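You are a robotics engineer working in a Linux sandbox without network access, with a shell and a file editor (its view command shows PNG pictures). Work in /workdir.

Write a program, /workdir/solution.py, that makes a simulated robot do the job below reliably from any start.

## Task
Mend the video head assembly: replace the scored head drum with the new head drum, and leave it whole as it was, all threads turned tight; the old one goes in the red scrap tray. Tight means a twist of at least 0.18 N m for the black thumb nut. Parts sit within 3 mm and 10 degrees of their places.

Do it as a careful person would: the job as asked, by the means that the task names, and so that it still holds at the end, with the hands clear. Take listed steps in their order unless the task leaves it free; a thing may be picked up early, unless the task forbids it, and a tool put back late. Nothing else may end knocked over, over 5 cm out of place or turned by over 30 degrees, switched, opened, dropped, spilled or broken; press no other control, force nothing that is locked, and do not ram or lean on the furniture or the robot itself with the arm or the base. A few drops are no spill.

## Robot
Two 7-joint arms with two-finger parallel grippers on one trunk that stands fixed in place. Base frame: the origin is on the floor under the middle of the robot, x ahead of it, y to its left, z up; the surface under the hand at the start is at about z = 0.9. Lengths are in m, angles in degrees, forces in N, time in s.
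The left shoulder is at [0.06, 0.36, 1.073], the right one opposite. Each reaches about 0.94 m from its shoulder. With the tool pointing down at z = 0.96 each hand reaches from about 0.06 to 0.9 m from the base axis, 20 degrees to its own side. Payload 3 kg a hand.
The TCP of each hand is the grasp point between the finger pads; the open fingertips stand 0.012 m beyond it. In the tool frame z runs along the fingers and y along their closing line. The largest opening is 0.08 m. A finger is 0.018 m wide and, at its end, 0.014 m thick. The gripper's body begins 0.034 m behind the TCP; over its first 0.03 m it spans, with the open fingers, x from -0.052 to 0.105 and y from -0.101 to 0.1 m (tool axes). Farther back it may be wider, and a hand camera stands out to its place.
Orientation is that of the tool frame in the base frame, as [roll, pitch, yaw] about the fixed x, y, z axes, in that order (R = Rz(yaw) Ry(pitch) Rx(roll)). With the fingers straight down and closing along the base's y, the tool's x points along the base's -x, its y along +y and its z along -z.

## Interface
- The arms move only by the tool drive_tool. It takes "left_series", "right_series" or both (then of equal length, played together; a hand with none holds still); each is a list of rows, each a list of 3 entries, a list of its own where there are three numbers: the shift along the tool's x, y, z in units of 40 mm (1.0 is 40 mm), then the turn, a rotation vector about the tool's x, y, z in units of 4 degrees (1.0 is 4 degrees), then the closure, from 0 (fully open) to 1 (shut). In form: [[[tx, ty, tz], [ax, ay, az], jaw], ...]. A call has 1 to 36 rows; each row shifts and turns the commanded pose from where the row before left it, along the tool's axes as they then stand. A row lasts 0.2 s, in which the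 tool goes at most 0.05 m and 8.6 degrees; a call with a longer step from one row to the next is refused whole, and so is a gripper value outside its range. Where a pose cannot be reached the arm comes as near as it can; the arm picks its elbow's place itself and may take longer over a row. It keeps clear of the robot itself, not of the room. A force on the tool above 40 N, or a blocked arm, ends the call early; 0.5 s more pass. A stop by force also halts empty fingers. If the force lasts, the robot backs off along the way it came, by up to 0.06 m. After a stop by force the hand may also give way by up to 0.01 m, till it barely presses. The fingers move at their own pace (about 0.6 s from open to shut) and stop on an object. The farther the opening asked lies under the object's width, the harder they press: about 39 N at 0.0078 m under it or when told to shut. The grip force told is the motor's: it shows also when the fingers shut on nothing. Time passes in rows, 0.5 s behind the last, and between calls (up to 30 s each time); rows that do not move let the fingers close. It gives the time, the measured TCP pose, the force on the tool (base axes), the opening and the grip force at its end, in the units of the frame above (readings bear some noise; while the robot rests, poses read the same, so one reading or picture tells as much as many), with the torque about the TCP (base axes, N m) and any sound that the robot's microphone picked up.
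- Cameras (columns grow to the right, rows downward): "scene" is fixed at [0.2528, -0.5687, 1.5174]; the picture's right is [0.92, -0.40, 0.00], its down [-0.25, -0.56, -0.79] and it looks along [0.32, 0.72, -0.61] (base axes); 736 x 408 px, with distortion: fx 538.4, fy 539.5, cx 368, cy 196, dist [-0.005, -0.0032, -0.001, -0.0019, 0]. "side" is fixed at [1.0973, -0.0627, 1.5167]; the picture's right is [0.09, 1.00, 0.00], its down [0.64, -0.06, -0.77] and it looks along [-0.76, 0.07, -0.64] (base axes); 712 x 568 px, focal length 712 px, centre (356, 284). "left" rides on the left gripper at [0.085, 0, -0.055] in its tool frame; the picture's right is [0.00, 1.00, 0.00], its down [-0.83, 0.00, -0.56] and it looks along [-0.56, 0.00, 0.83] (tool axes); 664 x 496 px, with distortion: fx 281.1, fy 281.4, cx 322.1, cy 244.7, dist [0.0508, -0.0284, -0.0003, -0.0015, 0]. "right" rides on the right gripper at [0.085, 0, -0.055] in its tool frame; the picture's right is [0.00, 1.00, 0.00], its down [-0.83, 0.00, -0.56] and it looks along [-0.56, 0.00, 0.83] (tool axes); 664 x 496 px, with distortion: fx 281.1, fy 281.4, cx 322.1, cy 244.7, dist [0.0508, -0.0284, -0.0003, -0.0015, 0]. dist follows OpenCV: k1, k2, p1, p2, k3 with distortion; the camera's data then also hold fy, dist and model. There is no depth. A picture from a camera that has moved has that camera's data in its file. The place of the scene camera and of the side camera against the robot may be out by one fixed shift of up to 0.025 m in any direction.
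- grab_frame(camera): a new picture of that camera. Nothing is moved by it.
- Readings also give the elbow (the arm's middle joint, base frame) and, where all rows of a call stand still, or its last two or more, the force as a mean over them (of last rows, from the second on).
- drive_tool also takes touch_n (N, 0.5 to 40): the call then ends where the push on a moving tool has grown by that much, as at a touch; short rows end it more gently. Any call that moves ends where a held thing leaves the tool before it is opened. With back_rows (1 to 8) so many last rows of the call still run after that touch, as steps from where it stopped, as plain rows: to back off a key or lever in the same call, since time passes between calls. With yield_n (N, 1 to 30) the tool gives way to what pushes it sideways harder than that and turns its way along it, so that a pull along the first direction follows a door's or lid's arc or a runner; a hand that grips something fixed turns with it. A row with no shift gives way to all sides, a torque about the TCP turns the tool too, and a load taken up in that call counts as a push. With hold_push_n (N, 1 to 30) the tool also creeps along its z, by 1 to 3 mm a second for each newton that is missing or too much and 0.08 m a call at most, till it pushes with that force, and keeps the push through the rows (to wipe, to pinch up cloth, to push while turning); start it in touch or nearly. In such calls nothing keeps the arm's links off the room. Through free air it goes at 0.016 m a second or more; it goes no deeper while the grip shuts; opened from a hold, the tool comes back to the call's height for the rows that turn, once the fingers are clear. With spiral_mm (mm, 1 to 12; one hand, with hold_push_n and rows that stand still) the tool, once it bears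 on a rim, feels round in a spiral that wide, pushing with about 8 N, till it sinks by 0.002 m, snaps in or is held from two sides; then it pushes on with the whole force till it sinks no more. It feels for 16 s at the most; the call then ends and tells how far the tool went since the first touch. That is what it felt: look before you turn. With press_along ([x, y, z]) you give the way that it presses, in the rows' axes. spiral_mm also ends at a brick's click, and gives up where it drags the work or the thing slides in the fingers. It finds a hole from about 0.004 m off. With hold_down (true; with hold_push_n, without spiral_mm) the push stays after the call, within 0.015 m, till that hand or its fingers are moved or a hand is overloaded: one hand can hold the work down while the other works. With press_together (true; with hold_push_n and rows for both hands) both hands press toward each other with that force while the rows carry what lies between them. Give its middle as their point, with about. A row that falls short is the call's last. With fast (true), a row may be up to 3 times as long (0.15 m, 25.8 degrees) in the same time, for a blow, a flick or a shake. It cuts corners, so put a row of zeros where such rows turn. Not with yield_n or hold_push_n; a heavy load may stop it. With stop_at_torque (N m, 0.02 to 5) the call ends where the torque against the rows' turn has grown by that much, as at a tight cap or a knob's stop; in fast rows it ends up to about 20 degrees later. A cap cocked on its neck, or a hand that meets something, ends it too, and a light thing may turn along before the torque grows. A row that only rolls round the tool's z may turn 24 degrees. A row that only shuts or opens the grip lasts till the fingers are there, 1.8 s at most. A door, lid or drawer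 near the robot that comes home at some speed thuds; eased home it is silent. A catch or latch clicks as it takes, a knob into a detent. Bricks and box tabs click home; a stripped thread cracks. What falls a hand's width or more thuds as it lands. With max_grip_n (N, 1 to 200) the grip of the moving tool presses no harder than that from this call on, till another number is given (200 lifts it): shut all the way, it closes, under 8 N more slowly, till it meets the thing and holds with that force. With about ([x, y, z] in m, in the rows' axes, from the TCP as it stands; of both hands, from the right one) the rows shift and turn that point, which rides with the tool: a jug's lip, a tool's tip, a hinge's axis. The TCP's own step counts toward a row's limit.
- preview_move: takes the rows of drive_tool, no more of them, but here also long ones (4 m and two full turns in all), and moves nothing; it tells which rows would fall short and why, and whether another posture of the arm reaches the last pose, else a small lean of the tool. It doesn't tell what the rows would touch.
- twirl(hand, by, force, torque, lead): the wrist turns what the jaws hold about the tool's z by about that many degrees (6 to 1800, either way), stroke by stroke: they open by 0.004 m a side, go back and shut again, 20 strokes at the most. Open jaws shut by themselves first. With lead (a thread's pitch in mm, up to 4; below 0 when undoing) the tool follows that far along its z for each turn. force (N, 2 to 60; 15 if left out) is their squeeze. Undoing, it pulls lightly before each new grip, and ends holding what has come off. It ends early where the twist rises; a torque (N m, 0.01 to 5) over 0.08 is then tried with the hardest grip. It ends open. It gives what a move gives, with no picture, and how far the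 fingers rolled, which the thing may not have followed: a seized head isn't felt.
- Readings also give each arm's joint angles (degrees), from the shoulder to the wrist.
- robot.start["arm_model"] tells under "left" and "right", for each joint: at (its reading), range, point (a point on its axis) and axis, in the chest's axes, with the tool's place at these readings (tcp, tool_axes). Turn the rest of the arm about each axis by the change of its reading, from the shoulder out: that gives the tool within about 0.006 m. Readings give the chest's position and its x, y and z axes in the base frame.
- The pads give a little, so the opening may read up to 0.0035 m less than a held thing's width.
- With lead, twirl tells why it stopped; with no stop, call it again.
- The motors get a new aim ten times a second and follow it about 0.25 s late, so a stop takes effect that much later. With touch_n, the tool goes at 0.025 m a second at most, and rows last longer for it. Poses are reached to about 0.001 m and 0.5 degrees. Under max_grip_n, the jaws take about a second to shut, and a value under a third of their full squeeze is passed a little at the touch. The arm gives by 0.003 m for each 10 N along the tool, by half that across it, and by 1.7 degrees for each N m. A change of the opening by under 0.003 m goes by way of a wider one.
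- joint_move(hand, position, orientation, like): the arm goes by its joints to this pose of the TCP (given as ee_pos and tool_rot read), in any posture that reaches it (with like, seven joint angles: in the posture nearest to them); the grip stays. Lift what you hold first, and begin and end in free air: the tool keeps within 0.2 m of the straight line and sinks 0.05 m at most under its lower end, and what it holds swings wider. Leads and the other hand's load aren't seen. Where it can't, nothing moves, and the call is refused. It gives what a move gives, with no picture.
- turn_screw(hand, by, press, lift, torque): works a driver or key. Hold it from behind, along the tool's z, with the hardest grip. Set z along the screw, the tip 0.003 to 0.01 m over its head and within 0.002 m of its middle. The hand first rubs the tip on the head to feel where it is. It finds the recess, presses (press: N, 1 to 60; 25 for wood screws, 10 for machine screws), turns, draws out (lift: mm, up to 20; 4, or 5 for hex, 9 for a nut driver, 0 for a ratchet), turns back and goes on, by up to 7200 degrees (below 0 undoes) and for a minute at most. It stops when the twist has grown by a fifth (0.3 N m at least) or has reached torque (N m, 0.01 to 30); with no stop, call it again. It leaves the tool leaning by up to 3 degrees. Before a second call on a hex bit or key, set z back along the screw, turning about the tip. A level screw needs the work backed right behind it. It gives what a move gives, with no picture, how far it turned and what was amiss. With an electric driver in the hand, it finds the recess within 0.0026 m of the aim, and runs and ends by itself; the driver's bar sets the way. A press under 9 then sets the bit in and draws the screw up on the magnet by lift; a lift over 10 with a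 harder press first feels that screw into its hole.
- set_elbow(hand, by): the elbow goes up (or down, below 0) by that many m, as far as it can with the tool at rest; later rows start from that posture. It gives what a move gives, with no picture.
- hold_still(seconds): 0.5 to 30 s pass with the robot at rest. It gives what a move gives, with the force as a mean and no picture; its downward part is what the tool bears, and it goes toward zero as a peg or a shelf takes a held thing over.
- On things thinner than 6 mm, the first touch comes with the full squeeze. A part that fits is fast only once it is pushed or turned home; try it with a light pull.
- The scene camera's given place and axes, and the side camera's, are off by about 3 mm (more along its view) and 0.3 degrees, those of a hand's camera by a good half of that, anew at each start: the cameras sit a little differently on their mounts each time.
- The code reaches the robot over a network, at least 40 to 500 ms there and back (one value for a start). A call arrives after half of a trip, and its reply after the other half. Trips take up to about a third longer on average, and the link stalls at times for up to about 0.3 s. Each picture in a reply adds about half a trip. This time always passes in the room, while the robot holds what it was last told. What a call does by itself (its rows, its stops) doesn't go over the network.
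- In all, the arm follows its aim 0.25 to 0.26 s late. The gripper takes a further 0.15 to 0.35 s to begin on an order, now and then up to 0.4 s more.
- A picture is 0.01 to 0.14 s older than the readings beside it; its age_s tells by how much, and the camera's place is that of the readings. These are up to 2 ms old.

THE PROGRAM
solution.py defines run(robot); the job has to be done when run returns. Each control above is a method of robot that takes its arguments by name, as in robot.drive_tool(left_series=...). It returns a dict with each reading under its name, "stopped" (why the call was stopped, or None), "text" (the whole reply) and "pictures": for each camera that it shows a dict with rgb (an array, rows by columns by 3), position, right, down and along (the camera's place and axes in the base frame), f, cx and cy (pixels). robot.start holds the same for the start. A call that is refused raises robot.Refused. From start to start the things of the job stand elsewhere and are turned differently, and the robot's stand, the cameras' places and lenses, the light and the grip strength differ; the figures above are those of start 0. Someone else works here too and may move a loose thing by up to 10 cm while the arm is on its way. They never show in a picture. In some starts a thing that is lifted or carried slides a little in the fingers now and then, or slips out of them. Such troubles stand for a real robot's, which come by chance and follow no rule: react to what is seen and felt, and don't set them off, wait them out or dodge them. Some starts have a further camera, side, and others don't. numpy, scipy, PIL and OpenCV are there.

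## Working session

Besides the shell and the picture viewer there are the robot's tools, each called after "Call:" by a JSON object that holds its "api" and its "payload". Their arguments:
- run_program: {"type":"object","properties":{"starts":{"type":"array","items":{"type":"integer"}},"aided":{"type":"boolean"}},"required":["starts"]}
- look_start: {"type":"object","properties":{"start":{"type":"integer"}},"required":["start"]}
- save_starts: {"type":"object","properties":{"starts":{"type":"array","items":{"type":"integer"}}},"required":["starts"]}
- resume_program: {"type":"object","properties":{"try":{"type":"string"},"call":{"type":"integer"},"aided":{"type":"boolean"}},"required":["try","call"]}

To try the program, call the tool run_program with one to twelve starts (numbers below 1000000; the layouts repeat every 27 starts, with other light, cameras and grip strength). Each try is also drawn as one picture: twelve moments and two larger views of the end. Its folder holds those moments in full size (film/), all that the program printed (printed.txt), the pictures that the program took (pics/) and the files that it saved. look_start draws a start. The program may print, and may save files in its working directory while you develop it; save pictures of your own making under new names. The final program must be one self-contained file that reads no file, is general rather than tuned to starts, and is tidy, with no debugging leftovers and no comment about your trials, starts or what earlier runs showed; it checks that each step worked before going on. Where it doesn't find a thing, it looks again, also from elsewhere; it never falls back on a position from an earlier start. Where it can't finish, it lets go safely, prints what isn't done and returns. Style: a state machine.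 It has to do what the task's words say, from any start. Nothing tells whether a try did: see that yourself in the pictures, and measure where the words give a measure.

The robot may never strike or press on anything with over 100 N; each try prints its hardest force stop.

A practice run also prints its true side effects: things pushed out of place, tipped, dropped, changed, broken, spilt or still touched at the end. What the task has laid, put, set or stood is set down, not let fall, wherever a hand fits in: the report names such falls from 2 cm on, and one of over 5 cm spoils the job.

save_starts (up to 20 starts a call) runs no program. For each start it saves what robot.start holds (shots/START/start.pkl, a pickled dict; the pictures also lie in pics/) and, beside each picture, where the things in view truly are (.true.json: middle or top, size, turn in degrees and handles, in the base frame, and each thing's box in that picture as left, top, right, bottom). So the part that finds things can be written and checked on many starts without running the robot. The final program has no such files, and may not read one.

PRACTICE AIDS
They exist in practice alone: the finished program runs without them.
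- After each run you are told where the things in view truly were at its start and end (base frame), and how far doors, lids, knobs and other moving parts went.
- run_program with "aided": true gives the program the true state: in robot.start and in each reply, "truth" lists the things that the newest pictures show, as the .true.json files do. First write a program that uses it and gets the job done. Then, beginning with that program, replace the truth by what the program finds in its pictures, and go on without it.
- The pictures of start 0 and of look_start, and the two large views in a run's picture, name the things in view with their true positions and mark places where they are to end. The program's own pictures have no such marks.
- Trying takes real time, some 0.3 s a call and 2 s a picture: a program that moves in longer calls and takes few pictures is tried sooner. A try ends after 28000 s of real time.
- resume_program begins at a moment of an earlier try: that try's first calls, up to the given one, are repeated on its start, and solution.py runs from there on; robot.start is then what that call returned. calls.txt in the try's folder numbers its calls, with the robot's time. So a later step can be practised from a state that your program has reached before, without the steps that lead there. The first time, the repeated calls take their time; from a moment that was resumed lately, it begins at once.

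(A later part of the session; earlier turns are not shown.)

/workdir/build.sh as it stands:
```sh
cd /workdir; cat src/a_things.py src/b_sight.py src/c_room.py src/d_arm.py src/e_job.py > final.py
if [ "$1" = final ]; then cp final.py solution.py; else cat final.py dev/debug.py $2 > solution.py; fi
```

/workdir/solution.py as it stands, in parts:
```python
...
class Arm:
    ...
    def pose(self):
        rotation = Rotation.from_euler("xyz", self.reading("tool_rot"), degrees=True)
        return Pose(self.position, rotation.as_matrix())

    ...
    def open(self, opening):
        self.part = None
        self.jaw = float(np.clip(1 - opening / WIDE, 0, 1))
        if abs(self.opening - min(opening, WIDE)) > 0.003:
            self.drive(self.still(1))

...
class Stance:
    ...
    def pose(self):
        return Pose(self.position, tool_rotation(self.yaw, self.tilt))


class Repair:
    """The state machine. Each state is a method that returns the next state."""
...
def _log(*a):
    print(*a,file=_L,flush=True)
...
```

```bash
cd /workdir; sed -n 1,470p src/e_job.py
```

```text
# -------------------------------------------------------------------------------- the job

GRASP = 0.0155              # the TCP's height over the foot of a part that it holds
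HOVER = 0.045               # how far over its goal the hand stops to look
OVERVIEW = BENCH + 0.145    # the TCP's height for looking at the stand or the tray
TRAY_FLOOR, PLATE = 0.004, 0.018
PITCH = 1.25                # of the spindle's thread, in mm
TIGHT = 0.25                # N m that the thumb nut must bear; well over the 0.18 asked
NUT_RISE = 0.0075           # how far over its seat the nut meets the thread
TILTS = (0, 5, -5, 10, -10, 15, -15, 20, -20, 25, -25)
SLIDES = [Pose(np.array([x, 0, z]), Rotation.from_euler("y", lean, degrees=True).as_matrix())
          for x, z, lean in product((0, -0.006, 0.006), (0, -0.005, 0.005), (0, -12, 12, -24, 24))]
RELAY = 3.0                 # the cost of putting a part down to take it anew
HEMMED_IN = 10.0            # the cost of a grasp at which the part is first fetched out
ATTEMPTS = 14               # for one step; three times as many for the whole job
SURVEY = [[(0.56, 0.16, 1.15, 0), (0.70, 0.16, 1.13, 0)],
          [(0.72, 0.26, 1.12, -80), (0.62, 0.40, 1.14, 0)],
          [(0.50, 0.20, 1.14, 40), (0.72, 0.16, 1.14, 80)]]

SEARCH = [(0, 0, 1.06), (0, 0, 1.14), (0, 0.22, 1.14), (0, -0.22, 1.14), (0.2, 0, 1.12)]


class Unfinished(Exception):
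    """The job cannot be carried on."""


@dataclass
class Stance:
    """A pose of one tool, with the cost that ranks it."""
    arm: Arm
    position: np.ndarray
    yaw: float
    tilt: float
    cost: float = 0.0

    @property
    def pose(self):
        return Pose(self.position, tool_rotation(self.yaw, self.tilt))


class Repair:
    """The state machine. Each state is a method that returns the next state."""

    def __init__(self, robot):
        self.robot = robot
        readings = dict(robot.start)
        self.arms = [Arm(robot, name, readings) for name in SIDE]
        self.arm = None
        self.room = Room()
        things = make_things()
        self.things = list(things.values())
        self.stand, self.tray = things["stand"], things["tray"]
        self.old, self.new = things["old"], things["new"]
        self.flywheel, self.nut, self.brush = things["flywheel"], things["nut"], things["brush"]
        self.steps = [(self.brush, "bench"), (self.nut, "bench"), (self.flywheel, "bench"),
                      (self.old, "tray"), (self.new, "stand"), (self.flywheel, "stand"),
                      (self.nut, "stand"), (self.brush, "stand")]
        self.setbacks = 0       # in the present step
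        self.spare = 3 * ATTEMPTS
        self.misfits = 0        # with the present grasp
        self.shunned = []       # stances at which the hand met something
        self.refitted = []      # parts that were taken off again as they looked wrong

    def run(self):
        state = self.survey
        while state:
            try:
                state = state()
            except (Setback, self.robot.Refused) as setback:
                print(f"Trying again: {setback}")
                self.setbacks, self.spare = self.setbacks + 1, self.spare - 1
                state = self.choose if self.setbacks < ATTEMPTS and self.spare else self.give_up
            except Unfinished as reason:
                print(f"Stopping: {reason}")
                state = self.give_up

    @property
    def part(self):
        return self.steps[0][0]

    @property
    def goal(self):
        return self.steps[0][1]

    # States

    def survey(self):
        """Looks over the bench with both hands until stand, tray and new drum are found."""
        wanted = [self.stand, self.tray, self.new]
        for stops in SURVEY:
            views = [view for stop in stops for view in self.look_with_both(*stop)]
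            for thing in [thing for thing in wanted if thing.pose is None]:
                pose = search(thing, self.model(thing), views, BENCH, (0.7, 0), 0.45,
                              lambda pose: self.vacant(pose, thing))
                if pose:
                    self.put(thing, self.keyed(thing, pose, views) or pose)
                    self.room.forget(thing)
            if all(thing.pose for thing in wanted):
                self.room.find_edge(self.stand.pose.position)
                return self.choose
        raise Unfinished("not found: " + ", ".join(t.name for t in wanted if t.pose is None))

    def choose(self):
        """Picks what the first open step needs next."""
        if not all(thing.pose for thing in self.things):
            return self.survey
        if any(thing.place == "lost" for thing in self.things):
            return self.find
        if not self.steps:
            return self.inspect
        if self.part.place == self.goal and not self.part.askew:
            self.steps.pop(0)
            self.setbacks, self.shunned = 0, []
            return self.choose
        if self.part.place == "stand":
            return self.take_off
        if self.part.place != "hand":
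            return self.pick_up
        if self.goal == "bench" or self.part.askew:
            return self.park
        if self.misfits > 1 or not self.delivery(self.part, self.arm, self.arm.hold):
            return self.regrasp
        return self.scrap if self.goal == "tray" else self.install

    def find(self):
        """Searches from above and from several sides for what is not where it was."""
        thing = next(thing for thing in self.things if thing.place == "lost")
        last = thing.pose.position
        holding = [arm for arm in self.arms if arm.part]
        arm = self.use(holding[0] if holding else self.nearest_arm(last))
        if thing.seat and not arm.calibrated:
            return self.calibrate
        if not arm.part:
            arm.open(WIDE)
        ruled_out = []
        for x, y, height in SEARCH:
            centre = np.r_[last[:2] + (x, y), height]
            if (self.trace(thing, centre, ruled_out) if thing.seat
                    else self.spot(thing, self.look_around(centre), centre, 0.35)):
                return self.choose
        raise Unfinished(f"the {thing.name} is not to be found")

    def calibrate(self):
        """Finds how the camera sits on the hand, from views of the stand from three sides."""
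        arm, stand = self.arm, self.stand
        arm.open(WIDE)
        views = self.look_around(np.r_[stand.pose.position[:2], OVERVIEW])
        self.locate(stand, views[1])
        match = fit(self.model(stand), stand.pose, views, calibrate=True)
        if match.share < CONVINCING:
            raise Setback("the views of the stand do not agree")
        arm.mount[:], arm.calibrated = match.mount, True
        self.put(stand, match.pose)
        return self.choose

    def take_off(self):
        """Takes the topmost part off the stand."""
        stance = self.grasp_for(self.part)
        if not self.use(stance.arm).calibrated:
            return self.calibrate
        self.seize(stance, self.stand)
        if self.part is self.nut:
            self.unscrew()
        self.draw_up(BENCH + SPINDLE_TOP + GRASP + 0.01)
        return self.choose

    def pick_up(self):
        """Lifts the part from where it lies."""
        part, stance = self.part, self.grasp_for(self.part)
        if not self.use(stance.arm).calibrated:
            return self.calibrate
        if part.askew and (stance.cost > 3 * HEMMED_IN or any(
                span(other.position - stance.position) < 0.03 for other in self.shunned)):
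            return self.nudge
        self.seize(stance, part)
        if part.askew:
            self.draw_up(self.arm.position[2] + HOVER)
        else:
            self.arm.rise(self.arm.position[2] + HOVER)
        return self.choose

    def nudge(self):
        """Drags a part that the fingers cannot get around into the open, under their tips."""
        stance, shift = self.way_out(self.part)
        arm = self.use(stance.arm)
        arm.shut()
        self.travel(stance, HOVER)
        self.part.place, self.shunned = "lost", []
        if arm.move(stance.position - 0.004 * UP, step=0.003, touch_n=3):
            arm.press(4, arm.rows([(arm.position + shift, arm.yaw, arm.tilt)], 0.003), touch_n=12)
        arm.rise(stance.position[2] + HOVER)
        raise Setback(f"the {self.part.name} was hemmed in")

    def park(self):
        """Sets the held part down on a free stretch of the bench, as upright as can be."""
        part, stance = self.arm.part, self.parking()
        self.travel(stance, HOVER)
        if not part.askew and self.has_slid(self.look()):
            stance = self.parking()
            self.travel(stance, HOVER)
        self.set_down(stance, "bench")
        if part.askew:
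            part.place = "lost"
            raise Setback(f"the {part.name} lay askew and needs another look")
        self.locate(part, self.look())
        return self.choose

    def regrasp(self):
        """Sets down a part that cannot get to its goal as it is held."""
        self.park()
        raise Setback(f"the {self.part.name} needs another grasp")

    def scrap(self):
        """Sets the old drum down in the middle of the tray."""
        arm = self.arm
        self.travel(self.delivery(self.old, arm, arm.hold), HOVER)
        self.set_down(self.aim(self.tray), "tray")
        self.locate(self.old, self.look())
        return self.choose

    def install(self):
        """Puts the held part on its spindle or post and makes it fast."""
        part, arm = self.part, self.arm
        entry = SPINDLE_TOP - part.seat[2]
        self.travel(self.delivery(part, arm, arm.hold), entry + 0.03)
        stance = self.aim(self.stand)
        try:
            self.thread_on(stance, entry)
        except Setback:
            self.misfits += 1
            if arm.part:
                arm.rise(stance.position[2] + entry + 0.012, step=0.004)
            raise
        fast = part is not self.nut or self.screw_on(stance)
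        self.let_go("stand")
        if not fast:
            self.steps.insert(0, (part, "bench"))
            raise Setback("the thumb nut does not turn home")
        return self.confirm

    def confirm(self):
        """Checks by sight that the part sits at its place, and has it refitted once if not."""
        part, views = self.part, []
        for turn in (None, -90, 90):
            views.append(self.look_at(self.stand.pose.position, turn, OVERVIEW) if turn else self.look())
            self.locate(self.stand, views[-1])
            if self.sits_on_stand(part, views):
                return self.choose
        if part in self.refitted:
            print(f"The {part.name} was felt to be at its seat, but could not be seen there.")
            return self.choose
        self.refitted.append(part)
        self.steps.insert(0, (part, "bench"))
        raise Setback(f"the {part.name} does not look seated")

    def inspect(self):
        """Makes sure that the old drum still lies in the tray, and takes the hands away."""
        self.use(self.nearest_arm(self.tray.pose.position)).open(WIDE)
        view = self.look_at(self.tray.pose.position, 0, OVERVIEW)
        self.spot(self.tray, [view], self.tray.pose.position, 0.15)
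        self.locate(self.old, view)
        if self.level_at(self.old.pose.position) != BENCH + TRAY_FLOOR:
            self.old.place = "bench"
            self.steps.append((self.old, "tray"))
            raise Setback("the scored drum is not in the tray")
        self.rest(self.arm)
        print("Done: the new drum is in, the nut is tight and the scored drum lies in the tray.")
        return None

    def give_up(self):
        """Puts down what is held, takes the hands away and tells what is left to do."""
        self.steps.insert(0, (None, "bench"))
        for release in (self.park, self.park, self.lay_down, self.lay_down):
            try:
                if self.arm and self.arm.part:
                    release()
                for arm in self.arms:
                    self.rest(arm)
                break
            except (Setback, Unfinished, self.robot.Refused) as reason:
                print(f"While withdrawing: {reason}")
        left = [f"{part.name} to the {goal}" for part, goal in self.steps[1:]]
        print("Not done: " + (", ".join(left) or "the last check"))
        return None

    # What is where

    def model(self, thing):
        """The shapes of a thing; those of the stand with all that sits on it."""
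        riders = [part for part in self.things if part.place == "stand" and thing is self.stand]
        return thing.shapes + [shape.raised(part.seat[2], part.seat[0])
                               for part in riders for shape in part.shapes]

    def seat(self, part):
        return self.stand.pose.carrying(Pose.upright(part.seat))

    def put(self, thing, pose):
        thing.pose = pose
        if thing is self.stand:
            for part in self.things:
                if part.place == "stand":
                    part.pose = self.seat(part)

    def standing(self, *apart):
        return [thing for thing in self.things
                if thing.pose and thing.place not in ("hand", "lost") and thing not in apart]

    def vacant(self, pose, thing):
        """Whether a pose is over the bench and no other known part has that place."""
        middle = pose.to_base(thing.middle)
        return middle[0] > self.room.edge and not any(
            np.linalg.norm(other.pose.to_base(other.middle) - middle) < 0.011
            for other in self.standing(thing) if thing.seat and other.seat)

    def keyed(self, thing, pose, views):
        """The pose with the yaw that matters for fitting the thing; None if that is not seen."""
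        return hole_turn(pose, views) if thing is self.new else pose

    def locate(self, thing, view):
        """Finds a thing in a fresh view; a setback if it is not close to where it was."""
        before = thing.pose
        match = fit(self.model(thing), before, [view])
        if match.share > PLAIN or not self.spot(thing, [view], before.position, 0.15):
            if match.share < CONVINCING:
                thing.place = "lost"
                raise Setback(f"the {thing.name} is not where it was")
            self.put(thing, self.keyed(thing, match.pose, [view])
                     or Pose.upright(match.pose.position, before.yaw))
        if span(thing.pose.position - before.position) > 0.012:
            raise Setback(f"the {thing.name} has moved")

    def level_at(self, point):
        """The height of what bears a part at a point: the tray, the stand's plate or the bench."""
        for thing, floor in ((self.tray, TRAY_FLOOR), (self.stand, PLATE)):
            if thing.shapes[0].beyond(thing.pose.to_own(point)) < 0:
                return BENCH + floor
        return BENCH

    def spot(self, thing, views, centre, radius):
        """Searches views for an upright thing and notes its place; tells whether it was found."""
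        pose = search(thing, self.model(thing), views, BENCH, centre, radius,
                      lambda pose: self.vacant(pose, thing))
        if pose is None:
            return False
        if thing.seat and self.tray.pose and self.level_at(pose.position) == BENCH + TRAY_FLOOR:
            pose = fit(thing.shapes, Pose(pose.position + TRAY_FLOOR * UP, pose.rotation), views).pose
        if thing.place == "lost":
            thing.place = "bench"
        self.put(thing, self.keyed(thing, pose, views) or pose)
        return True

    def trace(self, part, centre, ruled_out):
        """Searches around a point for a part that may have fallen; tells whether it was found."""
        roof = Room.widened(self.room.heights(self.standing(), 0.012), 0.03)
        hull, guesses = part.hull, []

        def allowed(pose):
            middle, lowest = pose.to_base(part.middle), pose.to_base(hull)[:, 2].min() - BENCH
            return (-0.008 < lowest < Room.at(roof, middle) + 0.015 and self.vacant(pose, part)
                    and all(span(middle - point) > 0.015 for point in ruled_out))

        for radius in (0.3, 0.04):
            views = self.look_around(centre)
            for view in views:
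                view.screen = view.screen or (self.model(self.stand)[2:], self.stand.pose, 0)
            near = span(self.room.ground - centre) < radius
            spots = np.vstack([self.room.ground[near & (height < roof + 0.04)] + height * UP
                               for height in np.arange(0.006, 0.115, 0.005)])
            match = search_fallen(part, views, spots, allowed, guesses)
            if not match:
                break
            middle = match.pose.to_base(part.middle)
            if match.share > (PLAIN if radius > 0.1 else 0.58) and span(middle - centre) < 0.04:
                self.note_lie(part, match, views)
                return True
            centre, guesses = middle + 0.14 * UP, [match.pose]
        if radius < 0.1:
            ruled_out.append(centre)
        return False

    def note_lie(self, part, match, views):
        """Notes how a found part lies: on its spindle or post, flat and upright, or askew."""
        middle = match.pose.to_base(part.middle)
        offset = middle - self.seat(part).to_base(part.middle)
        if span(offset) < 0.005 and abs(offset[2] - 0.004) < 0.009:
            if self.steps and self.goal == "stand":
                self.steps.insert(0, (part, "bench"))
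            part.place, part.pose, part.askew = "stand", self.seat(part), False
            return
        level = self.level_at(middle)
        upright = Pose.upright([*middle[:2], level], match.pose.yaw)
        upended = upright.turned_about(part.height / 2 * UP, np.diag([1, -1, -1]))
        flat = max((fit(part.shapes, pose, views, reaches=(5, 3, 2)) for pose in (upright, upended)),
                   key=lambda match: match.support)
        lies_flat = flat.found > 0.88 * match.found and flat.share > match.share - 0.1
        part.pose = (flat if lies_flat else match).pose
        if part.reversible and part.pose.lean > 90:
            part.turn_over()
        part.place = "bench"
        part.askew = not lies_flat or part.pose.lean > 90 or level == BENCH + PLATE
        if not part.askew:
            part.pose = self.keyed(part, part.pose, views) or part.pose

    def sits_on_stand(self, part, views):
        seat = self.seat(part)
        match = fit(part.shapes, seat, views, RAISED)
        return (match.share > CONVINCING
                and np.linalg.norm(match.pose.position - seat.position) < 0.003
                and (part is not self.brush or abs(wrap(match.pose.yaw - seat.yaw)) < 6))

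    def has_slid(self, view):
        """Measures how the part lies in the fingers, and takes note if that has changed."""
        arm, part = self.arm, self.arm.part
        between = [View(view.picture, arm.mount, arm.opening + 0.014)]
        best = steady = fit(part.shapes, part.pose, between, RAISED, reaches=(4, 3, 2))
        if steady.share < 0.55:
            best = max((fit(part.shapes, arm.pose.carrying(slide.carrying(arm.hold)), between, FREE)
                        for slide in SLIDES), key=lambda match: match.found)
        slid = best.share > PLAIN and best.found > 1.4 * steady.found
        if slid:
            part.pose = best.pose
        if part is self.new and best.share > PLAIN:
            part.pose = hole_turn(best.pose, between) or part.pose
        arm.hold = part.pose.relative(arm.pose)
        return slid

    def aim(self, landmark):
        """The stance for delivering the held part, from a fresh view of it and its goal."""
        view = self.look()
        self.has_slid(view)
        self.locate(landmark, view)
        stance = self.delivery(self.part, self.arm, self.arm.hold)
        if not stance or np.hypot(stance.yaw - self.arm.yaw, 2 * (stance.tilt - self.arm.tilt)) > 25:
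            raise Setback(f"the {self.part.name} needs another approach")
        return stance

    # Looking

    def look(self):
        view = self.arm.look()
        self.room.carve(view)
        return view

    def look_with_both(self, x, y, z, yaw):
        rows = [arm.rows([(np.array([x, y * arm.side, z]), yaw * arm.side, 0)]) for arm in self.arms]
        count = max(map(len, rows))
        for first in range(0, count, 36):
            self.arms[0].call("drive_tool", **{
                f"{arm.name}_series": (own + arm.still(count - len(own)))[first:first + 36]
                for arm, own in zip(self.arms, rows)})
        views = [arm.look() for arm in self.arms]
        for arm, view in zip(self.arms, views):
            arm.resting = False
            self.room.carve(view)
        return views

    def look_at(self, point, turn, height):
        """A view from over a point, with the tool turned against the arm's direction."""
        arm = self.arm
        self.travel(Stance(arm, np.r_[point[:2], height], arm.bearing(point) + turn * arm.side, 0))
        return self.look()

    def look_around(self, point):
        """Views from three sides, with the tool at a point."""
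        first = 90 if self.arm.side * (self.arm.yaw - self.arm.bearing(point)) > 0 else -90
        return [self.look_at(point, turn, point[2]) for turn in (first, 0, -first)]

    # Planning

    def nearest_arm(self, point):
```

```bash
cd /workdir; sed -n 470,910p src/e_job.py
```

```text
    def nearest_arm(self, point):
        return min(self.arms, key=lambda arm: span(point - arm.shoulder))

    def clearance(self, part):
        """How wide the fingers open to take or leave a part."""
        return part.width + 0.018

    def rank(self, arm, positions, yaws, tilts, points, crowding, hover):
        """The costs of tool poses: how crowded and how strained they are."""
        positions = np.broadcast_to(positions, (len(yaws), 3))
        cost = np.maximum(arm.strain(positions, yaws, tilts),
                          arm.strain(positions + hover * UP, yaws, tilts))
        for stance in self.shunned:
            cost += 5 * ((span(positions - stance.position) < 0.02) & (stance.arm is arm)
                         & (np.hypot(yaws - stance.yaw, tilts - stance.tilt) < 20))
        able = np.flatnonzero(np.isfinite(cost))
        for first in range(0, len(able), 1000):
            some = able[first:first + 1000]
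            cost[some] += crowding(arm.body(points, positions[some], yaws[some], tilts[some]))
        return cost

    def upright_grasps(self, part):
        """Positions, yaws, tilts and costs of the tool for taking a part that stands upright."""
        turns = np.arange(-360, 361, 180 if part is self.brush else 10)
        upright = part is self.nut and "stand" in (part.place, self.goal)
        yaws, tilts = grid(part.pose.yaw + turns, TILTS[:1] if upright else TILTS)
        positions = np.tile(part.pose.position + GRASP * UP, (len(yaws), 1))
        return positions, yaws, tilts, np.abs(tilts) * (0.2 if part.place == "stand" else 0.1)

    def righting_grasps(self, part, crowding):
        """The same for a part that lies askew: the better a tilt of the hand rights it, the
        cheaper. The fingers may take it off its middle, and even by its corners."""
        axes = part.pose.rotation.T
        level = axes[np.abs(axes[:, 2]).argmin() if part.period else 2]
        yaws, tilts = grid(np.arange(heading(level) % 6, 360, 6), range(-55, 31, 5))
        middle, tools = part.pose.to_base(part.middle), tool_rotation(yaws, tilts)
        hull, hand = (part.pose.to_base(part.hull) - middle) @ tools, hand_points(self.clearance(part))
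        tips, lowest = hand[hand[:, 2] > 0] @ tools.transpose(0, 2, 1), (hand @ tools[:, 2].T).min(0)

        def awkwardness(offset):
            """The cost of having the part's middle at this point of the tool's frame."""
            positions = middle - tools @ offset
            x, y, z = np.moveaxis(hull + offset, -1, 0)
            beside = np.abs(y) - self.clearance(part) / 2
            in_the_way = ((np.abs(x) < 0.0105) & (beside > -0.003) & (beside < 0.018) & (z < 0.0135)
                          | (np.abs(x) < 0.027) & (z < -0.031))
            return (60 * np.linalg.norm(offset) + 10 * in_the_way.any(axis=1)
                    + crowding(tips + positions[:, None])
                    + np.where(positions[:, 2] + lowest > self.level_at(middle) + 0.001, 0, np.inf))

        offsets = np.column_stack(grid((0, -0.004, 0.004, -0.008, 0.008, -0.0105, 0.0105), [0],
                                       np.arange(0, 0.013, 0.002)))
        awkward = np.column_stack([awkwardness(offset) for offset in offsets])
        positions = middle - np.einsum("nij,nj->ni", tools, offsets[awkward.argmin(axis=1)])
        closing = np.abs(tools[..., 1] @ part.pose.rotation)
        skew = np.arccos(np.minimum(1, closing.max(axis=1) if part.period
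                                    else np.maximum(span(closing), closing[:, 2])))
        ups = tool_rotation(0, np.arange(-55, 31, 5))[:, 2] @ tools.transpose(0, 2, 1)
        cost = (awkward.min(axis=1) - crowding(tips + positions[:, None]) + 8 * skew
                + 0.005 * np.abs(tilts)
                + np.maximum(part.disarray(ups @ part.pose.rotation).min(axis=1), 0.75))
        return (np.vstack([positions] * 2), np.r_[yaws, yaws - 360], np.tile(tilts, 2),
                np.tile(cost, 2))

    def grasps(self, part):
        """The ways to take a part where it is, the cheapest first."""
        crowding = crowding_of(self.room.heights(self.standing(part)))
        *poses, own = (self.righting_grasps(part, crowding) if part.askew
                       else self.upright_grasps(part))
        hover = SPINDLE_TOP - part.seat[2] + 0.005 if part.place == "stand" else HOVER
        stances = []
        for arm in self.arms:
            cost = own + self.rank(arm, *poses, hand_points(self.clearance(part)), crowding, hover)
            cost += 0.002 * np.abs(poses[1] - arm.yaw) if arm is self.arm else 1.0
            stances += [Stance(arm, *pose) for pose in zip(*poses, cost) if np.isfinite(pose[-1])]
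        return sorted(stances, key=lambda stance: stance.cost)

    def grasp_for(self, part):
        """The best grasp, counting in whether the part gets to its goal with it."""
        stances = self.grasps(part)
        if not stances:
            raise Unfinished(f"the {part.name} is out of reach")
        if self.goal == "bench" or part.askew:
            return stances[0]
        if part.place == "bench" and stances[0].cost > HEMMED_IN:
            part.askew = True
            return self.grasp_for(part)
        best, least = stances[0], stances[0].cost + RELAY + self.ease_of_goal(part)
        crowding = self.crowding_at_goal(part)
        for stance in stances:
            if stance.cost > least:
                break
            end = self.delivery(part, stance.arm, part.pose.relative(stance.pose), crowding)
            if end and stance.cost + end.cost < least:
                best, least = stance, stance.cost + end.cost
        return best

    def way_out(self, part):
        """The stance with the fingertips on a part, and the shift that drags it into the open."""
        crowding = crowding_of(self.room.heights(self.standing(part)))
        hull, middle = part.pose.to_base(part.hull), part.pose.to_base(part.middle)
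        shift = min((0.04 * turned(angle)[:, 0] for angle in range(0, 360, 15)), key=lambda shift: (
            sum(crowding(hull + share * shift) for share in (0.25, 0.5, 0.75, 1))
            - 200 * span(middle + shift - self.stand.pose.position)
            + 2000 * max(self.room.edge + 0.06 - middle[0] - shift[0], 0)))
        yaws, tilts = grid(range(-360, 361, 10), (0, 15, -15, 30, -30))
        positions = middle + 0.006 * UP - 0.012 * tool_rotation(yaws, tilts)[..., 2]
        stances = []
        for arm in self.arms:
            cost = 0.03 * np.abs(tilts) + (arm is not self.arm) + sum(
                self.rank(arm, positions + share * shift, yaws, tilts, hand_points(0), crowding, HOVER)
                for share in (0, 0.5, 1))
            stances += [Stance(arm, *pose) for pose in zip(positions, yaws, tilts, cost)]
        return min(stances, key=lambda stance: stance.cost), shift

    def ease_of_goal(self, part):
        """The least cost at which any hand could deliver a part that it holds well."""
        crowding = self.crowding_at_goal(part)
        holds = [Pose.upright([0, 0, 0]).relative(Pose(GRASP * UP, tool_rotation(yaw, tilt)))
                 for yaw in (0, 180) for tilt in TILTS[:1 if part is self.nut else 7]]
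        ends = [self.delivery(part, arm, hold, crowding) for arm in self.arms for hold in holds]
        if not any(ends):
            raise Unfinished(f"the {self.goal} is out of reach")
        return min(end.cost for end in ends if end)

    def crowding_at_goal(self, part):
        return crowding_of(self.room.heights(self.standing(part, self.tray)))

    def stances_for(self, hold, foot, headings):
        """Positions, yaws and tilts of the tool that stand a held part upright at a point."""
        up = hold.rotation[:, 2]
        tilt = np.degrees(np.arctan2(-up[0], -up[2]))
        ahead = heading(tool_rotation(0, tilt) @ hold.rotation[:, 0])
        yaws = np.asarray(headings, float) - ahead
        tilts = np.full(len(yaws), tilt)
        return foot - tool_rotation(yaws, tilts) @ hold.position, yaws, tilts

    def delivery(self, part, arm, hold, crowding=None):
        """The best stance that brings a part held in this way to its goal, or None."""
        if self.goal == "tray":
            foot, hover = self.tray.pose.position + TRAY_FLOOR * UP, HOVER
            level = heading(tool_rotation(0) @ hold.rotation[:, 0])
            headings = self.tray.pose.yaw + level + np.arange(-495, 496, 90)
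        else:
            foot, hover = self.seat(part).position, SPINDLE_TOP - part.seat[2] + 0.005
            step = 360 if part in (self.new, self.brush) else 10
            headings = self.stand.pose.yaw + np.arange(-360, 361, step)
        positions, yaws, tilts = self.stances_for(hold, foot, headings)
        cost = self.rank(arm, positions, yaws, tilts, hand_points(self.clearance(part)),
                         crowding or self.crowding_at_goal(part), hover)
        cost += np.abs(tilts) * (0.5 if self.goal == "stand" and part is not self.brush else 0.1)
        if part is self.flywheel:
            cost += 0.5 * (np.abs(wrap(headings - self.stand.pose.yaw)) > 1)
        if part is self.nut and (abs(tilts[0]) > 3 or span(hold.position) > 0.002):
            return None
        order = cost + 0.002 * np.abs(yaws - arm.yaw)
        best = order.argmin()
        if cost[best] > (np.inf if self.goal == "tray" else 8) or not np.isfinite(cost[best]):
            return None
        return Stance(arm, positions[best], yaws[best], tilts[best], cost[best])

    def landing(self):
        """Where the bench is, in the tool's frame, when the held part is set down as nearly
        upright as the hand allows."""
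        arm = self.arm
        tools = tool_rotation(0, np.arange(-65, 36))
        ups = tools[:, 2].T
        load, hand = ((points @ ups).min(axis=0) for points in (arm.load(), hand_points(0)))
        best = np.argmin(arm.part.disarray(ups.T @ arm.hold.rotation) + 50 * np.maximum(load - hand, 0))
        tool = Pose(np.zeros(3), tools[best])
        middle = tool.carrying(arm.hold).to_base(arm.part.middle)
        return Pose.upright([*middle[:2], min(load[best], hand[best])]).relative(tool)

    def parking(self):
        """The stance that sets the held part down at the best free spot; turned aside if it is
        to be taken in another way."""
        arm, part = self.arm, self.arm.part
        turn = 60 * (self.goal != "bench" or part.askew)
        heights = self.room.heights(self.standing())
        spots = self.room.ground[::4, ::4].reshape(-1, 3)
        space = [Room.at(cv2.distanceTransform(np.uint8(heights <= level), cv2.DIST_L2, 5), spots)
                 * Room.CELL for level in (0, 0.04)]
        target = self.tray if self.goal == "tray" else self.stand
        taker = self.nearest_arm(target.pose.position)
        far = np.maximum(span(spots - taker.shoulder), span(spots - arm.shoulder))
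        cost = (30 * np.maximum(0.07 + part.width / 2 - space[0], 0)
                + 15 * np.maximum(0.12 - space[1], 0) + 60 * np.maximum(far - 0.75, 0)
                + 20 * np.maximum(self.room.edge + 0.08 - spots[:, 0], 0)
                + 3 * span(spots - target.pose.position))
        cost[(space[0] < part.width / 2 + 0.01) | (spots[:, 0] < self.room.edge + 0.04)] = np.inf
        crowding = crowding_of(heights)
        points = np.vstack([hand_points(self.clearance(part)), arm.load()])
        landing, headings = self.landing(), arm.yaw + np.arange(-360, 361, 15)
        stances = []
        for k in np.argsort(cost)[:80]:
            positions, yaws, tilts = self.stances_for(landing, spots[k] + 0.001 * UP, headings)
            total = (cost[k] + self.rank(arm, positions, yaws, tilts, points, crowding, HOVER)
                     + (0.012 if turn else 0.004) * np.abs(np.abs(yaws - arm.yaw) - turn))
            best = total.argmin()
            stances.append(Stance(arm, positions[best], yaws[best], tilts[best], total[best]))
        best = min(stances, key=lambda stance: stance.cost)
        if not np.isfinite(best.cost):
            raise Unfinished(f"there is no room for the {part.name}")
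        return best

    # Moving

    def use(self, arm):
        """Makes an arm the working one, with the other out of its way."""
        for other in self.arms:
            if other is not arm:
                self.rest(other)
        self.arm, arm.resting = arm, False
        return arm

    def rest(self, arm):
        if not arm.resting:
            arm.rise(BENCH + 0.17, step=0.03)
            arm.move(np.array([0.42, 0.48 * arm.side, 1.09]), 0, 0)
            arm.resting = True

    def route(self, arm, corners, end, roof):
        """Tool poses (x, y, z, yaw, tilt) by way of corners, as low over everything as is safe."""
        start = np.r_[arm.position, arm.yaw, arm.tilt]
        corners = np.array([start[:2], *corners, end[:2]])
        gone = np.cumsum(np.r_[0, span(np.diff(corners, axis=0)) + 1e-6])
        count = int(max(gone[-1] / 0.016, span(end[3:] - start[3:]) / ROW_TURN)) + 2
        way = np.linspace(start, end, count)
        for axis in (0, 1):
            way[:, axis] = np.interp(np.linspace(0, gone[-1], count), gone, corners[:, axis])
        points = np.vstack([hand_points(arm.opening), arm.load()])
        points = arm.body(points, way[:, :3], way[:, 3], way[:, 4])
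        needed = way[:, 2] + np.max(BENCH + Room.at(roof, points) - points[..., 2], axis=1)
        needed = np.maximum(needed, BENCH + GRASP + HOVER)
        needed[[0, -1]] = np.maximum(needed[[0, -1]], way[[0, -1], 2])
        needed = np.maximum(needed, np.maximum(np.r_[needed[1:], 0], np.r_[0, needed[:-1]]))
        way[:, 2] = np.minimum(np.maximum.accumulate(needed),
                               np.maximum.accumulate(needed[::-1])[::-1])
        way[:, 2] = np.maximum(way[:, 2], min(start[2], end[2]))
        return way

    def exposure(self, arm, way, roof):
        """A cost for carrying a part far, high up, over other things or by the bench's edge."""
        risk = (way[:, 2] - BENCH - 0.045 + 0.02 * (Room.at(roof, way) > 0)
                + 0.05 * (way[:, 0] < self.room.edge + 0.08)
                + (arm.stretch(way[:, :3], way[:, 3], way[:, 4]) > REACH))
        return span(np.diff(way, axis=0)) @ risk[1:]

    def travel(self, stance, hover=0.0):
        """Goes to a point over a stance; with a part, around what is tall rather than over it."""
        arm = stance.arm
        end = np.r_[stance.position + hover * UP, stance.yaw, stance.tilt]
        margins = (0.02, 0.012) if arm.part else (0.028, 0.018)
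        roof = Room.widened(self.room.heights(self.standing()), *margins)
        detours = [[self.stand.pose.to_base(turned(angle)[:, 0] * radius)[:2]]
                   for radius in (0.09, 0.13) for angle in range(0, 360, 30) if arm.part]
        way = min((self.route(arm, corners, end, roof) for corners in [[]] + detours),
                  key=lambda way: self.exposure(arm, way, roof))
        arm.rise(way[0, 2], step=0.03)
        poses = [(arm.within_reach(pose[:3], *pose[3:]), *pose[3:]) for pose in way[1:]]
        if arm.drive(arm.rows(poses)):
            raise Setback(f"the {arm.name} hand met something on its way")
        goal = arm.within_reach(end[:3], stance.yaw, stance.tilt)
        if np.linalg.norm(arm.position - goal) > 0.004:
            arm.move(goal, stance.yaw, stance.tilt, step=0.02)
        if hover and np.linalg.norm(arm.position - goal) > 0.01:
            self.shunned.append(stance)
            raise Setback(f"the {arm.name} hand does not get there")

    # Handling

    def seize(self, stance, landmark):
        """Closes the fingers on the part, guided by fresh views of the landmark."""
        arm, part = stance.arm, self.part
        arm.open(self.clearance(part))
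        self.travel(stance, max(HOVER, BENCH + 0.135 - stance.position[2])
                    if landmark is self.stand else HOVER)
        if part.askew:
            part.place = "lost"
            self.approach(stance)
        else:
            stance = self.approach_by_sight(stance, part, landmark)
        arm.settle(stance.position, stance.yaw, stance.tilt)
        arm.shut()
        x, y, z = arm.pose.to_own(part.pose.to_base(part.hull)).T
        between = y[(np.abs(x) < 0.0105) & (z < 0.012)]
        widths = [part.width] + ([np.ptp(between)] if part.askew and len(between) else [])
        if not min(widths) - 0.005 < arm.opening < max(widths) + 0.003:
            arm.open(self.clearance(part))
            arm.rise(stance.position[2] + HOVER)
            part.place = "lost"
            raise Setback(f"the fingers did not close on the {part.name}")
        self.note_hold(part)

    def note_hold(self, part):
        arm = self.arm
        arm.part, arm.hold, part.place = part, part.pose.relative(arm.pose), "hand"
        arm.hold.position[1] -= arm.hold.to_base(part.middle)[1]
        arm.girth, self.misfits = min(arm.opening, part.width), 0

    def approach_by_sight(self, stance, part, landmark):
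        """Comes down to a part; gives the stance as the views on the way have corrected it."""
        before = part.pose
        self.locate(landmark, self.look())
        turn = wrap(part.pose.yaw - before.yaw) if part in (self.brush, self.new) else 0
        if abs(turn) > 12:
            raise Setback(f"the {part.name} has turned")
        stance = replace(stance, position=part.pose.position + GRASP * UP, yaw=stance.yaw + turn)
        self.approach(stance)
        if landmark is part and self.setbacks % 4 < 3:
            try:
                self.locate(part, self.look())
            except Setback:
                stance.arm.rise(stance.position[2] + HOVER)
                raise
        return replace(stance, position=part.pose.position + GRASP * UP)

    def approach(self, stance):
        """Comes straight down to a stance, ready to stop at a touch."""
        arm = stance.arm
        above = np.r_[stance.position[:2], min(arm.position[2], stance.position[2] + 0.035)]
        arm.move(arm.within_reach(above, stance.yaw, stance.tilt), stance.yaw, stance.tilt, step=0.015)
        if arm.move(stance.position, stance.yaw, stance.tilt, step=0.005, touch_n=5):
            self.shunned.append(stance)
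            arm.rise(stance.position[2] + HOVER)
            raise Setback(f"the {arm.name} hand met something on its way down")

    def draw_up(self, height):
        """Lifts the held part slowly to a height, and lets go if it is held fast."""
        arm = self.arm
        if arm.rise(height, step=0.004, touch_n=15):
            self.shunned.append(Stance(arm, arm.position, arm.yaw, arm.tilt))
            self.let_go("lost" if self.part.askew else "stand")
            raise Setback(f"the {self.part.name} does not come off")

    def set_down(self, stance, place):
        """Lowers the held part until it bears on the bench or in the tray, and lets go."""
        arm, part = self.arm, self.arm.part
        arm.settle(np.r_[stance.position[:2], arm.position[2]], stance.yaw, stance.tilt, 0.002)
        touched = arm.move(stance.position + 0.008 * UP, step=0.005, touch_n=4)
        touched = touched or arm.move(stance.position - 0.009 * UP, step=0.002, touch_n=3)
        early = arm.position[2] - stance.position[2] > 0.006 + 0.002 * len(self.shunned)
        if early or not touched:
            self.shunned.append(stance)
            if place == "bench":
                self.room.block(stance.position)
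            arm.rise(stance.position[2] + HOVER)
            raise Setback(f"the {part.name} does not come to rest there")
        foot = part.pose.position
        part.pose = Pose.upright([*foot[:2], self.level_at(foot)], part.pose.yaw)
        self.let_go(place)

    def lay_down(self):
        """Lowers the held part on to whatever is under it, and lets go."""
        self.arm.move(np.r_[self.arm.position[:2], BENCH], step=0.005, touch_n=4)
        self.let_go("bench")

    def let_go(self, place):
        arm, part = self.arm, self.arm.part or self.part
        arm.open(part.width + 0.012)
        part.place = place
        if place == "stand":
            part.pose = self.seat(part)
        if part.askew:
            arm.move(arm.pose.to_base([0, 0, -0.025]), step=0.005)
        arm.rise(BENCH + 0.135 if place == "stand" else arm.position[2] + HOVER, step=0.012)

    def thread_on(self, stance, entry):
        """Lowers the held part over its spindle or post, feeling for the hole if need be."""
        arm, part = self.arm, self.part

        def gap():
            return arm.position[2] - stance.position[2]

        arm.settle(stance.position + (entry + 0.004) * UP, stance.yaw, stance.tilt)
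        arm.move(stance.position + (entry - 0.006) * UP, step=0.002, touch_n=3)
        if gap() > entry - 0.003:
            arm.press(8 if part is self.brush else 5, spiral_mm=min(4 + 2 * self.setbacks, 8))
        if gap() > entry - 0.003:
            raise Setback(f"the {part.name} does not find its hole")
        arm.sink(12 if part is self.brush else 6)
        for turn in (8, -8, 16, -16, 24, -24) if part is self.new else ():
            if gap() > 0.003:
                rows = arm.rows([(arm.position, arm.yaw + (stance.yaw + turn - arm.yaw) * k / 8,
                                  arm.tilt) for k in range(1, 9)])
                arm.press(4, rows, stop_at_torque=0.1)
        if abs(gap() - NUT_RISE * (part is self.nut)) > 0.003:
            raise Setback(f"the {part.name} does not go down to its seat")

    def twirl(self, by, **options):
        arm = self.arm
        arm.part = None
        stopped = arm.call("twirl", hand=arm.name, by=float(by), lead=float(np.sign(by) * PITCH),
                           force=HARD_GRIP, **options)
        arm.jaw = 1 - arm.opening / WIDE
        return stopped or ""

    def unscrew(self):
        """Turns the nut until it is off its thread and in the fingers."""
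        arm, nut = self.arm, self.nut
        hold, nut.place = arm.hold, "stand"
        for _ in range(4):
            if "come off" in self.twirl(-1080):
                arm.shut()
                arm.hold = Pose(hold.position * UP, hold.rotation)
                arm.part, nut.place = nut, "hand"
                return
        self.let_go("stand")
        raise Setback("the thumb nut does not come off its thread")

    def screw_on(self, stance):
        """Turns the nut down; tells whether it ends at its seat and tight."""
        arm = self.arm
        self.nut.place = "stand"
        for _ in range(5):
            height = arm.position[2]
            stopped = self.twirl(1080, torque=0.2)
            if (stopped or arm.position[2] > height - 0.0015) and self.tighten(stance):
                return arm.position[2] - stance.position[2] < 0.004
        return False

    def tighten(self, stance):
        """Turns the nut on in small steps; tells whether it bears the twist at a standstill."""
        arm = self.arm
        place = arm.position
        arm.open(self.nut.width + 0.014)
        arm.move(place, stance.yaw + 30, 0)
        arm.settle(place, stance.yaw + 30, 0)
        arm.shut(HARD_GRIP)
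        for _ in range(30):
            arm.drive([[[0, 0, 0], [0, 0, 0.5], 1.0]] + arm.still(2))
            twist = arm.reading("ft_torque")[2]
            if twist > TIGHT:
                print(f"The thumb nut bears {twist:.2f} N m.")
                return True
        return False


def run(robot):
    Repair(robot).run()
```

```bash
cd /workdir; cat > dev/x_nudge.py <<'EOF'

# practice only: every parked part is nudged once, then the run ends
_choose=Repair.choose; _NU=set()
def _ch(j):
    if all(t.pose for t in j.things) and not any(t.place=='lost' for t in j.things) and j.steps:
        p,g=j.steps[0]
        if g=='bench' and p.place=='bench' and p.name not in _NU:
            _NU.add(p.name); _log('BEFORE',p.name,p.pose.position*1000); return j.nudge
        if g=='bench' and p.place=='bench' and not p.askew: _log('AFTER',p.name,p.pose.position*1000)
        if g=='tray': return None
    return _choose(j)
Repair.choose=_ch
EOF
sh build.sh debug dev/x_nudge.py; python3 -c "import ast;ast.parse(open('solution.py').read())"
```

```text
(no output)
```

Call:
{"api": "run_program", "payload": {"starts": [0,1], "aided": true}}

```text
start 0: the program ran to its end; ended at 896 s after 147 calls; force stops 0; side effects: none; picture: runs/026_start0/film.png
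truly, at the start (base frame, m): video head stand middle [0.6, -0.017, 0.946], turned -115.0 degrees; new head drum middle [0.555, 0.146, 0.908], turned -53.0 degrees; brass flywheel disc middle [0.599, -0.02, 0.972], turned -115.0 degrees; black thumb nut middle [0.599, -0.02, 0.985], turned -115.0 degrees; orange brush arm middle [0.611, 0.006, 0.991], turned -115.0 degrees; scored head drum middle [0.599, -0.02, 0.958], turned -115.0 degrees; red scrap tray top [0.657, -0.21, 0.904], turned -96.0 degrees; red scrap tray middle [0.657, -0.21, 0.912], turned -96.0 degrees; rechargeable cell middle [0.813, 0.19, 0.93], turned -90.0 degrees; rechargeable cell middle [0.813, 0.24, 0.93], turned -90.0 degrees; rechargeable cell middle [0.813, 0.29, 0.93], turned -90.0 degrees; rechargeable cell middle [0.847, 0.24, 0.93], turned -90.0 degrees; cell tester test key middle [0.817, 0.09, 0.921], slid to -0.0 (shut 0.0, open 0.002); lens cloth middle [0.623, -0.372, 0.9]; cell block middle [0.83, 0.24, 0.912], turned -90.0 degrees; rechargeable cell middle [0.847, 0.29, 0.93], turned -90.0 degrees
truly, at the end (base frame, m): video head stand middle [0.599, -0.019, 0.946], turned -92.0 degrees; new head drum middle [0.555, 0.146, 0.908], turned -53.0 degrees; brass flywheel disc middle [0.696, -0.593, 0.906], turned -97.0 degrees; black thumb nut middle [0.766, -0.056, 0.907], turned 4.0 degrees; orange brush arm middle [0.531, -0.205, 0.91], turned -145.0 degrees; scored head drum middle [0.599, -0.022, 0.958], turned -97.0 degrees; red scrap tray top [0.657, -0.21, 0.904], turned -96.0 degrees; circuit board middle [0.86, -0.48, 0.908], turned -90.0 degrees; lens cloth middle [0.623, -0.372, 0.9]; tape drawer middle [0.679, -0.4, 0.775], slid to 0.0 (shut 0.0, open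 0.36); cleaning sponge middle [0.83, -0.3, 0.914], turned -90.0 degrees; soldering station temperature knob middle [1.007, -0.54, 0.951], turned to -120.0 degrees (shut -120.0, open 120.0); red scrap tray middle [0.657, -0.21, 0.912], turned -96.0 degrees; parcel scale tare button middle [0.964, -0.325, 0.919], slid to -0.0 (shut 0.0, open 0.002); soldering station middle [1.073, -0.57, 0.955], turned -90.0 degrees; polarising filter middle [0.82, -0.18, 0.903], turned 0.0 degrees
truly, parts that move: cell tester test key slides from 0 (shut) to 2 (open) mm: -0 at the start, -0 to -0 on the way, -0 at the end; tape drawer slides from 0 (shut) to 360 (open) mm: 0 at the start, 0 to 0 on the way, 0 at the end; media drawer slides from 0 (shut) to 360 (open) mm: 0 at the start, 0 to 0 on the way, 0 at the end; label printer power switch turns from -7 (shut) to 7 (open) degrees: -7 at the start, -7 to -7 on the way, -7 at the end; parcel scale tare button slides from 0 (shut) to 2 (open) mm: -0 at the start, -0 to -0 on the way, -0 at the end; soldering station temperature knob turns from -120 (shut) to 120 (open) degrees: -120 at the start, -120 to -120 on the way, -120 at the end; soldering station power switch turns from -7 (shut) to 7 (open) degrees: -7 at the start, -7 to -7 on the way, -7 at the end
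Trying again: the brush arm was hemmed in
Trying again: the thumb nut does not come off its thread
Trying again: the thumb nut does not come off its thread
Trying again: the thumb nut was hemmed in
Trying again: the flywheel was hemmed in

start 1: the program ran to its end; ended at 407 s after 112 calls; force stops 0; side effects: none; picture: runs/026_start1/film.png
truly, at the start (base frame, m): video head stand middle [0.766, 0.114, 0.946], turned -103.0 degrees; new head drum middle [0.807, 0.243, 0.908], turned -16.0 degrees; brass flywheel disc middle [0.765, 0.111, 0.972], turned -103.0 degrees; black thumb nut middle [0.765, 0.111, 0.985], turned -103.0 degrees; orange brush arm middle [0.772, 0.139, 0.991], turned -103.0 degrees; scored head drum middle [0.765, 0.111, 0.958], turned -103.0 degrees; red scrap tray top [0.703, -0.059, 0.904], turned -86.0 degrees; red scrap tray middle [0.703, -0.059, 0.912], turned -86.0 degrees; rechargeable cell middle [0.913, 0.39, 0.93], turned -90.0 degrees; rechargeable cell middle [0.913, 0.34, 0.93], turned -90.0 degrees; rechargeable cell middle [0.913, 0.29, 0.93], turned -90.0 degrees
truly, at the end (base frame, m): video head stand middle [0.766, 0.114, 0.946], turned -103.0 degrees; new head drum middle [0.807, 0.243, 0.908], turned -16.0 degrees; brass flywheel disc middle [0.658, 0.469, 0.906], turned -95.0 degrees; black thumb nut middle [0.748, 0.362, 0.907], turned -78.0 degrees; orange brush arm middle [0.662, 0.262, 0.91], turned -103.0 degrees; scored head drum middle [0.765, 0.111, 0.958], turned -103.0 degrees; red scrap tray top [0.703, -0.059, 0.904], turned -86.0 degrees; rechargeable cell middle [0.913, 0.39, 0.93], turned -90.0 degrees; camera battery middle [0.92, 0.48, 0.936], turned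 -90.0 degrees; rechargeable cell middle [0.913, 0.34, 0.93], turned -90.0 degrees; camera battery middle [0.92, 0.55, 0.936], turned -90.0 degrees; rechargeable cell middle [0.947, 0.39, 0.93], turned -90.0 degrees; rechargeable cell middle [0.913, 0.29, 0.93], turned -90.0 degrees; cell block middle [0.93, 0.34, 0.912], turned -90.0 degrees; rechargeable cell middle [0.947, 0.34, 0.93], turned -90.0 degrees; media drawer middle [0.779, 0.33, 0.775], slid to 0.0 (shut 0.0, open 0.36)
truly, parts that move: cell tester test key slides from 0 (shut) to 2 (open) mm: -0 at the start, -0 to -0 on the way, -0 at the end; media drawer slides from 0 (shut) to 360 (open) mm: 0 at the start, 0 to 0 on the way, 0 at the end
Trying again: the brush arm was hemmed in
Trying again: the thumb nut was hemmed in
Trying again: the flywheel was hemmed in
```

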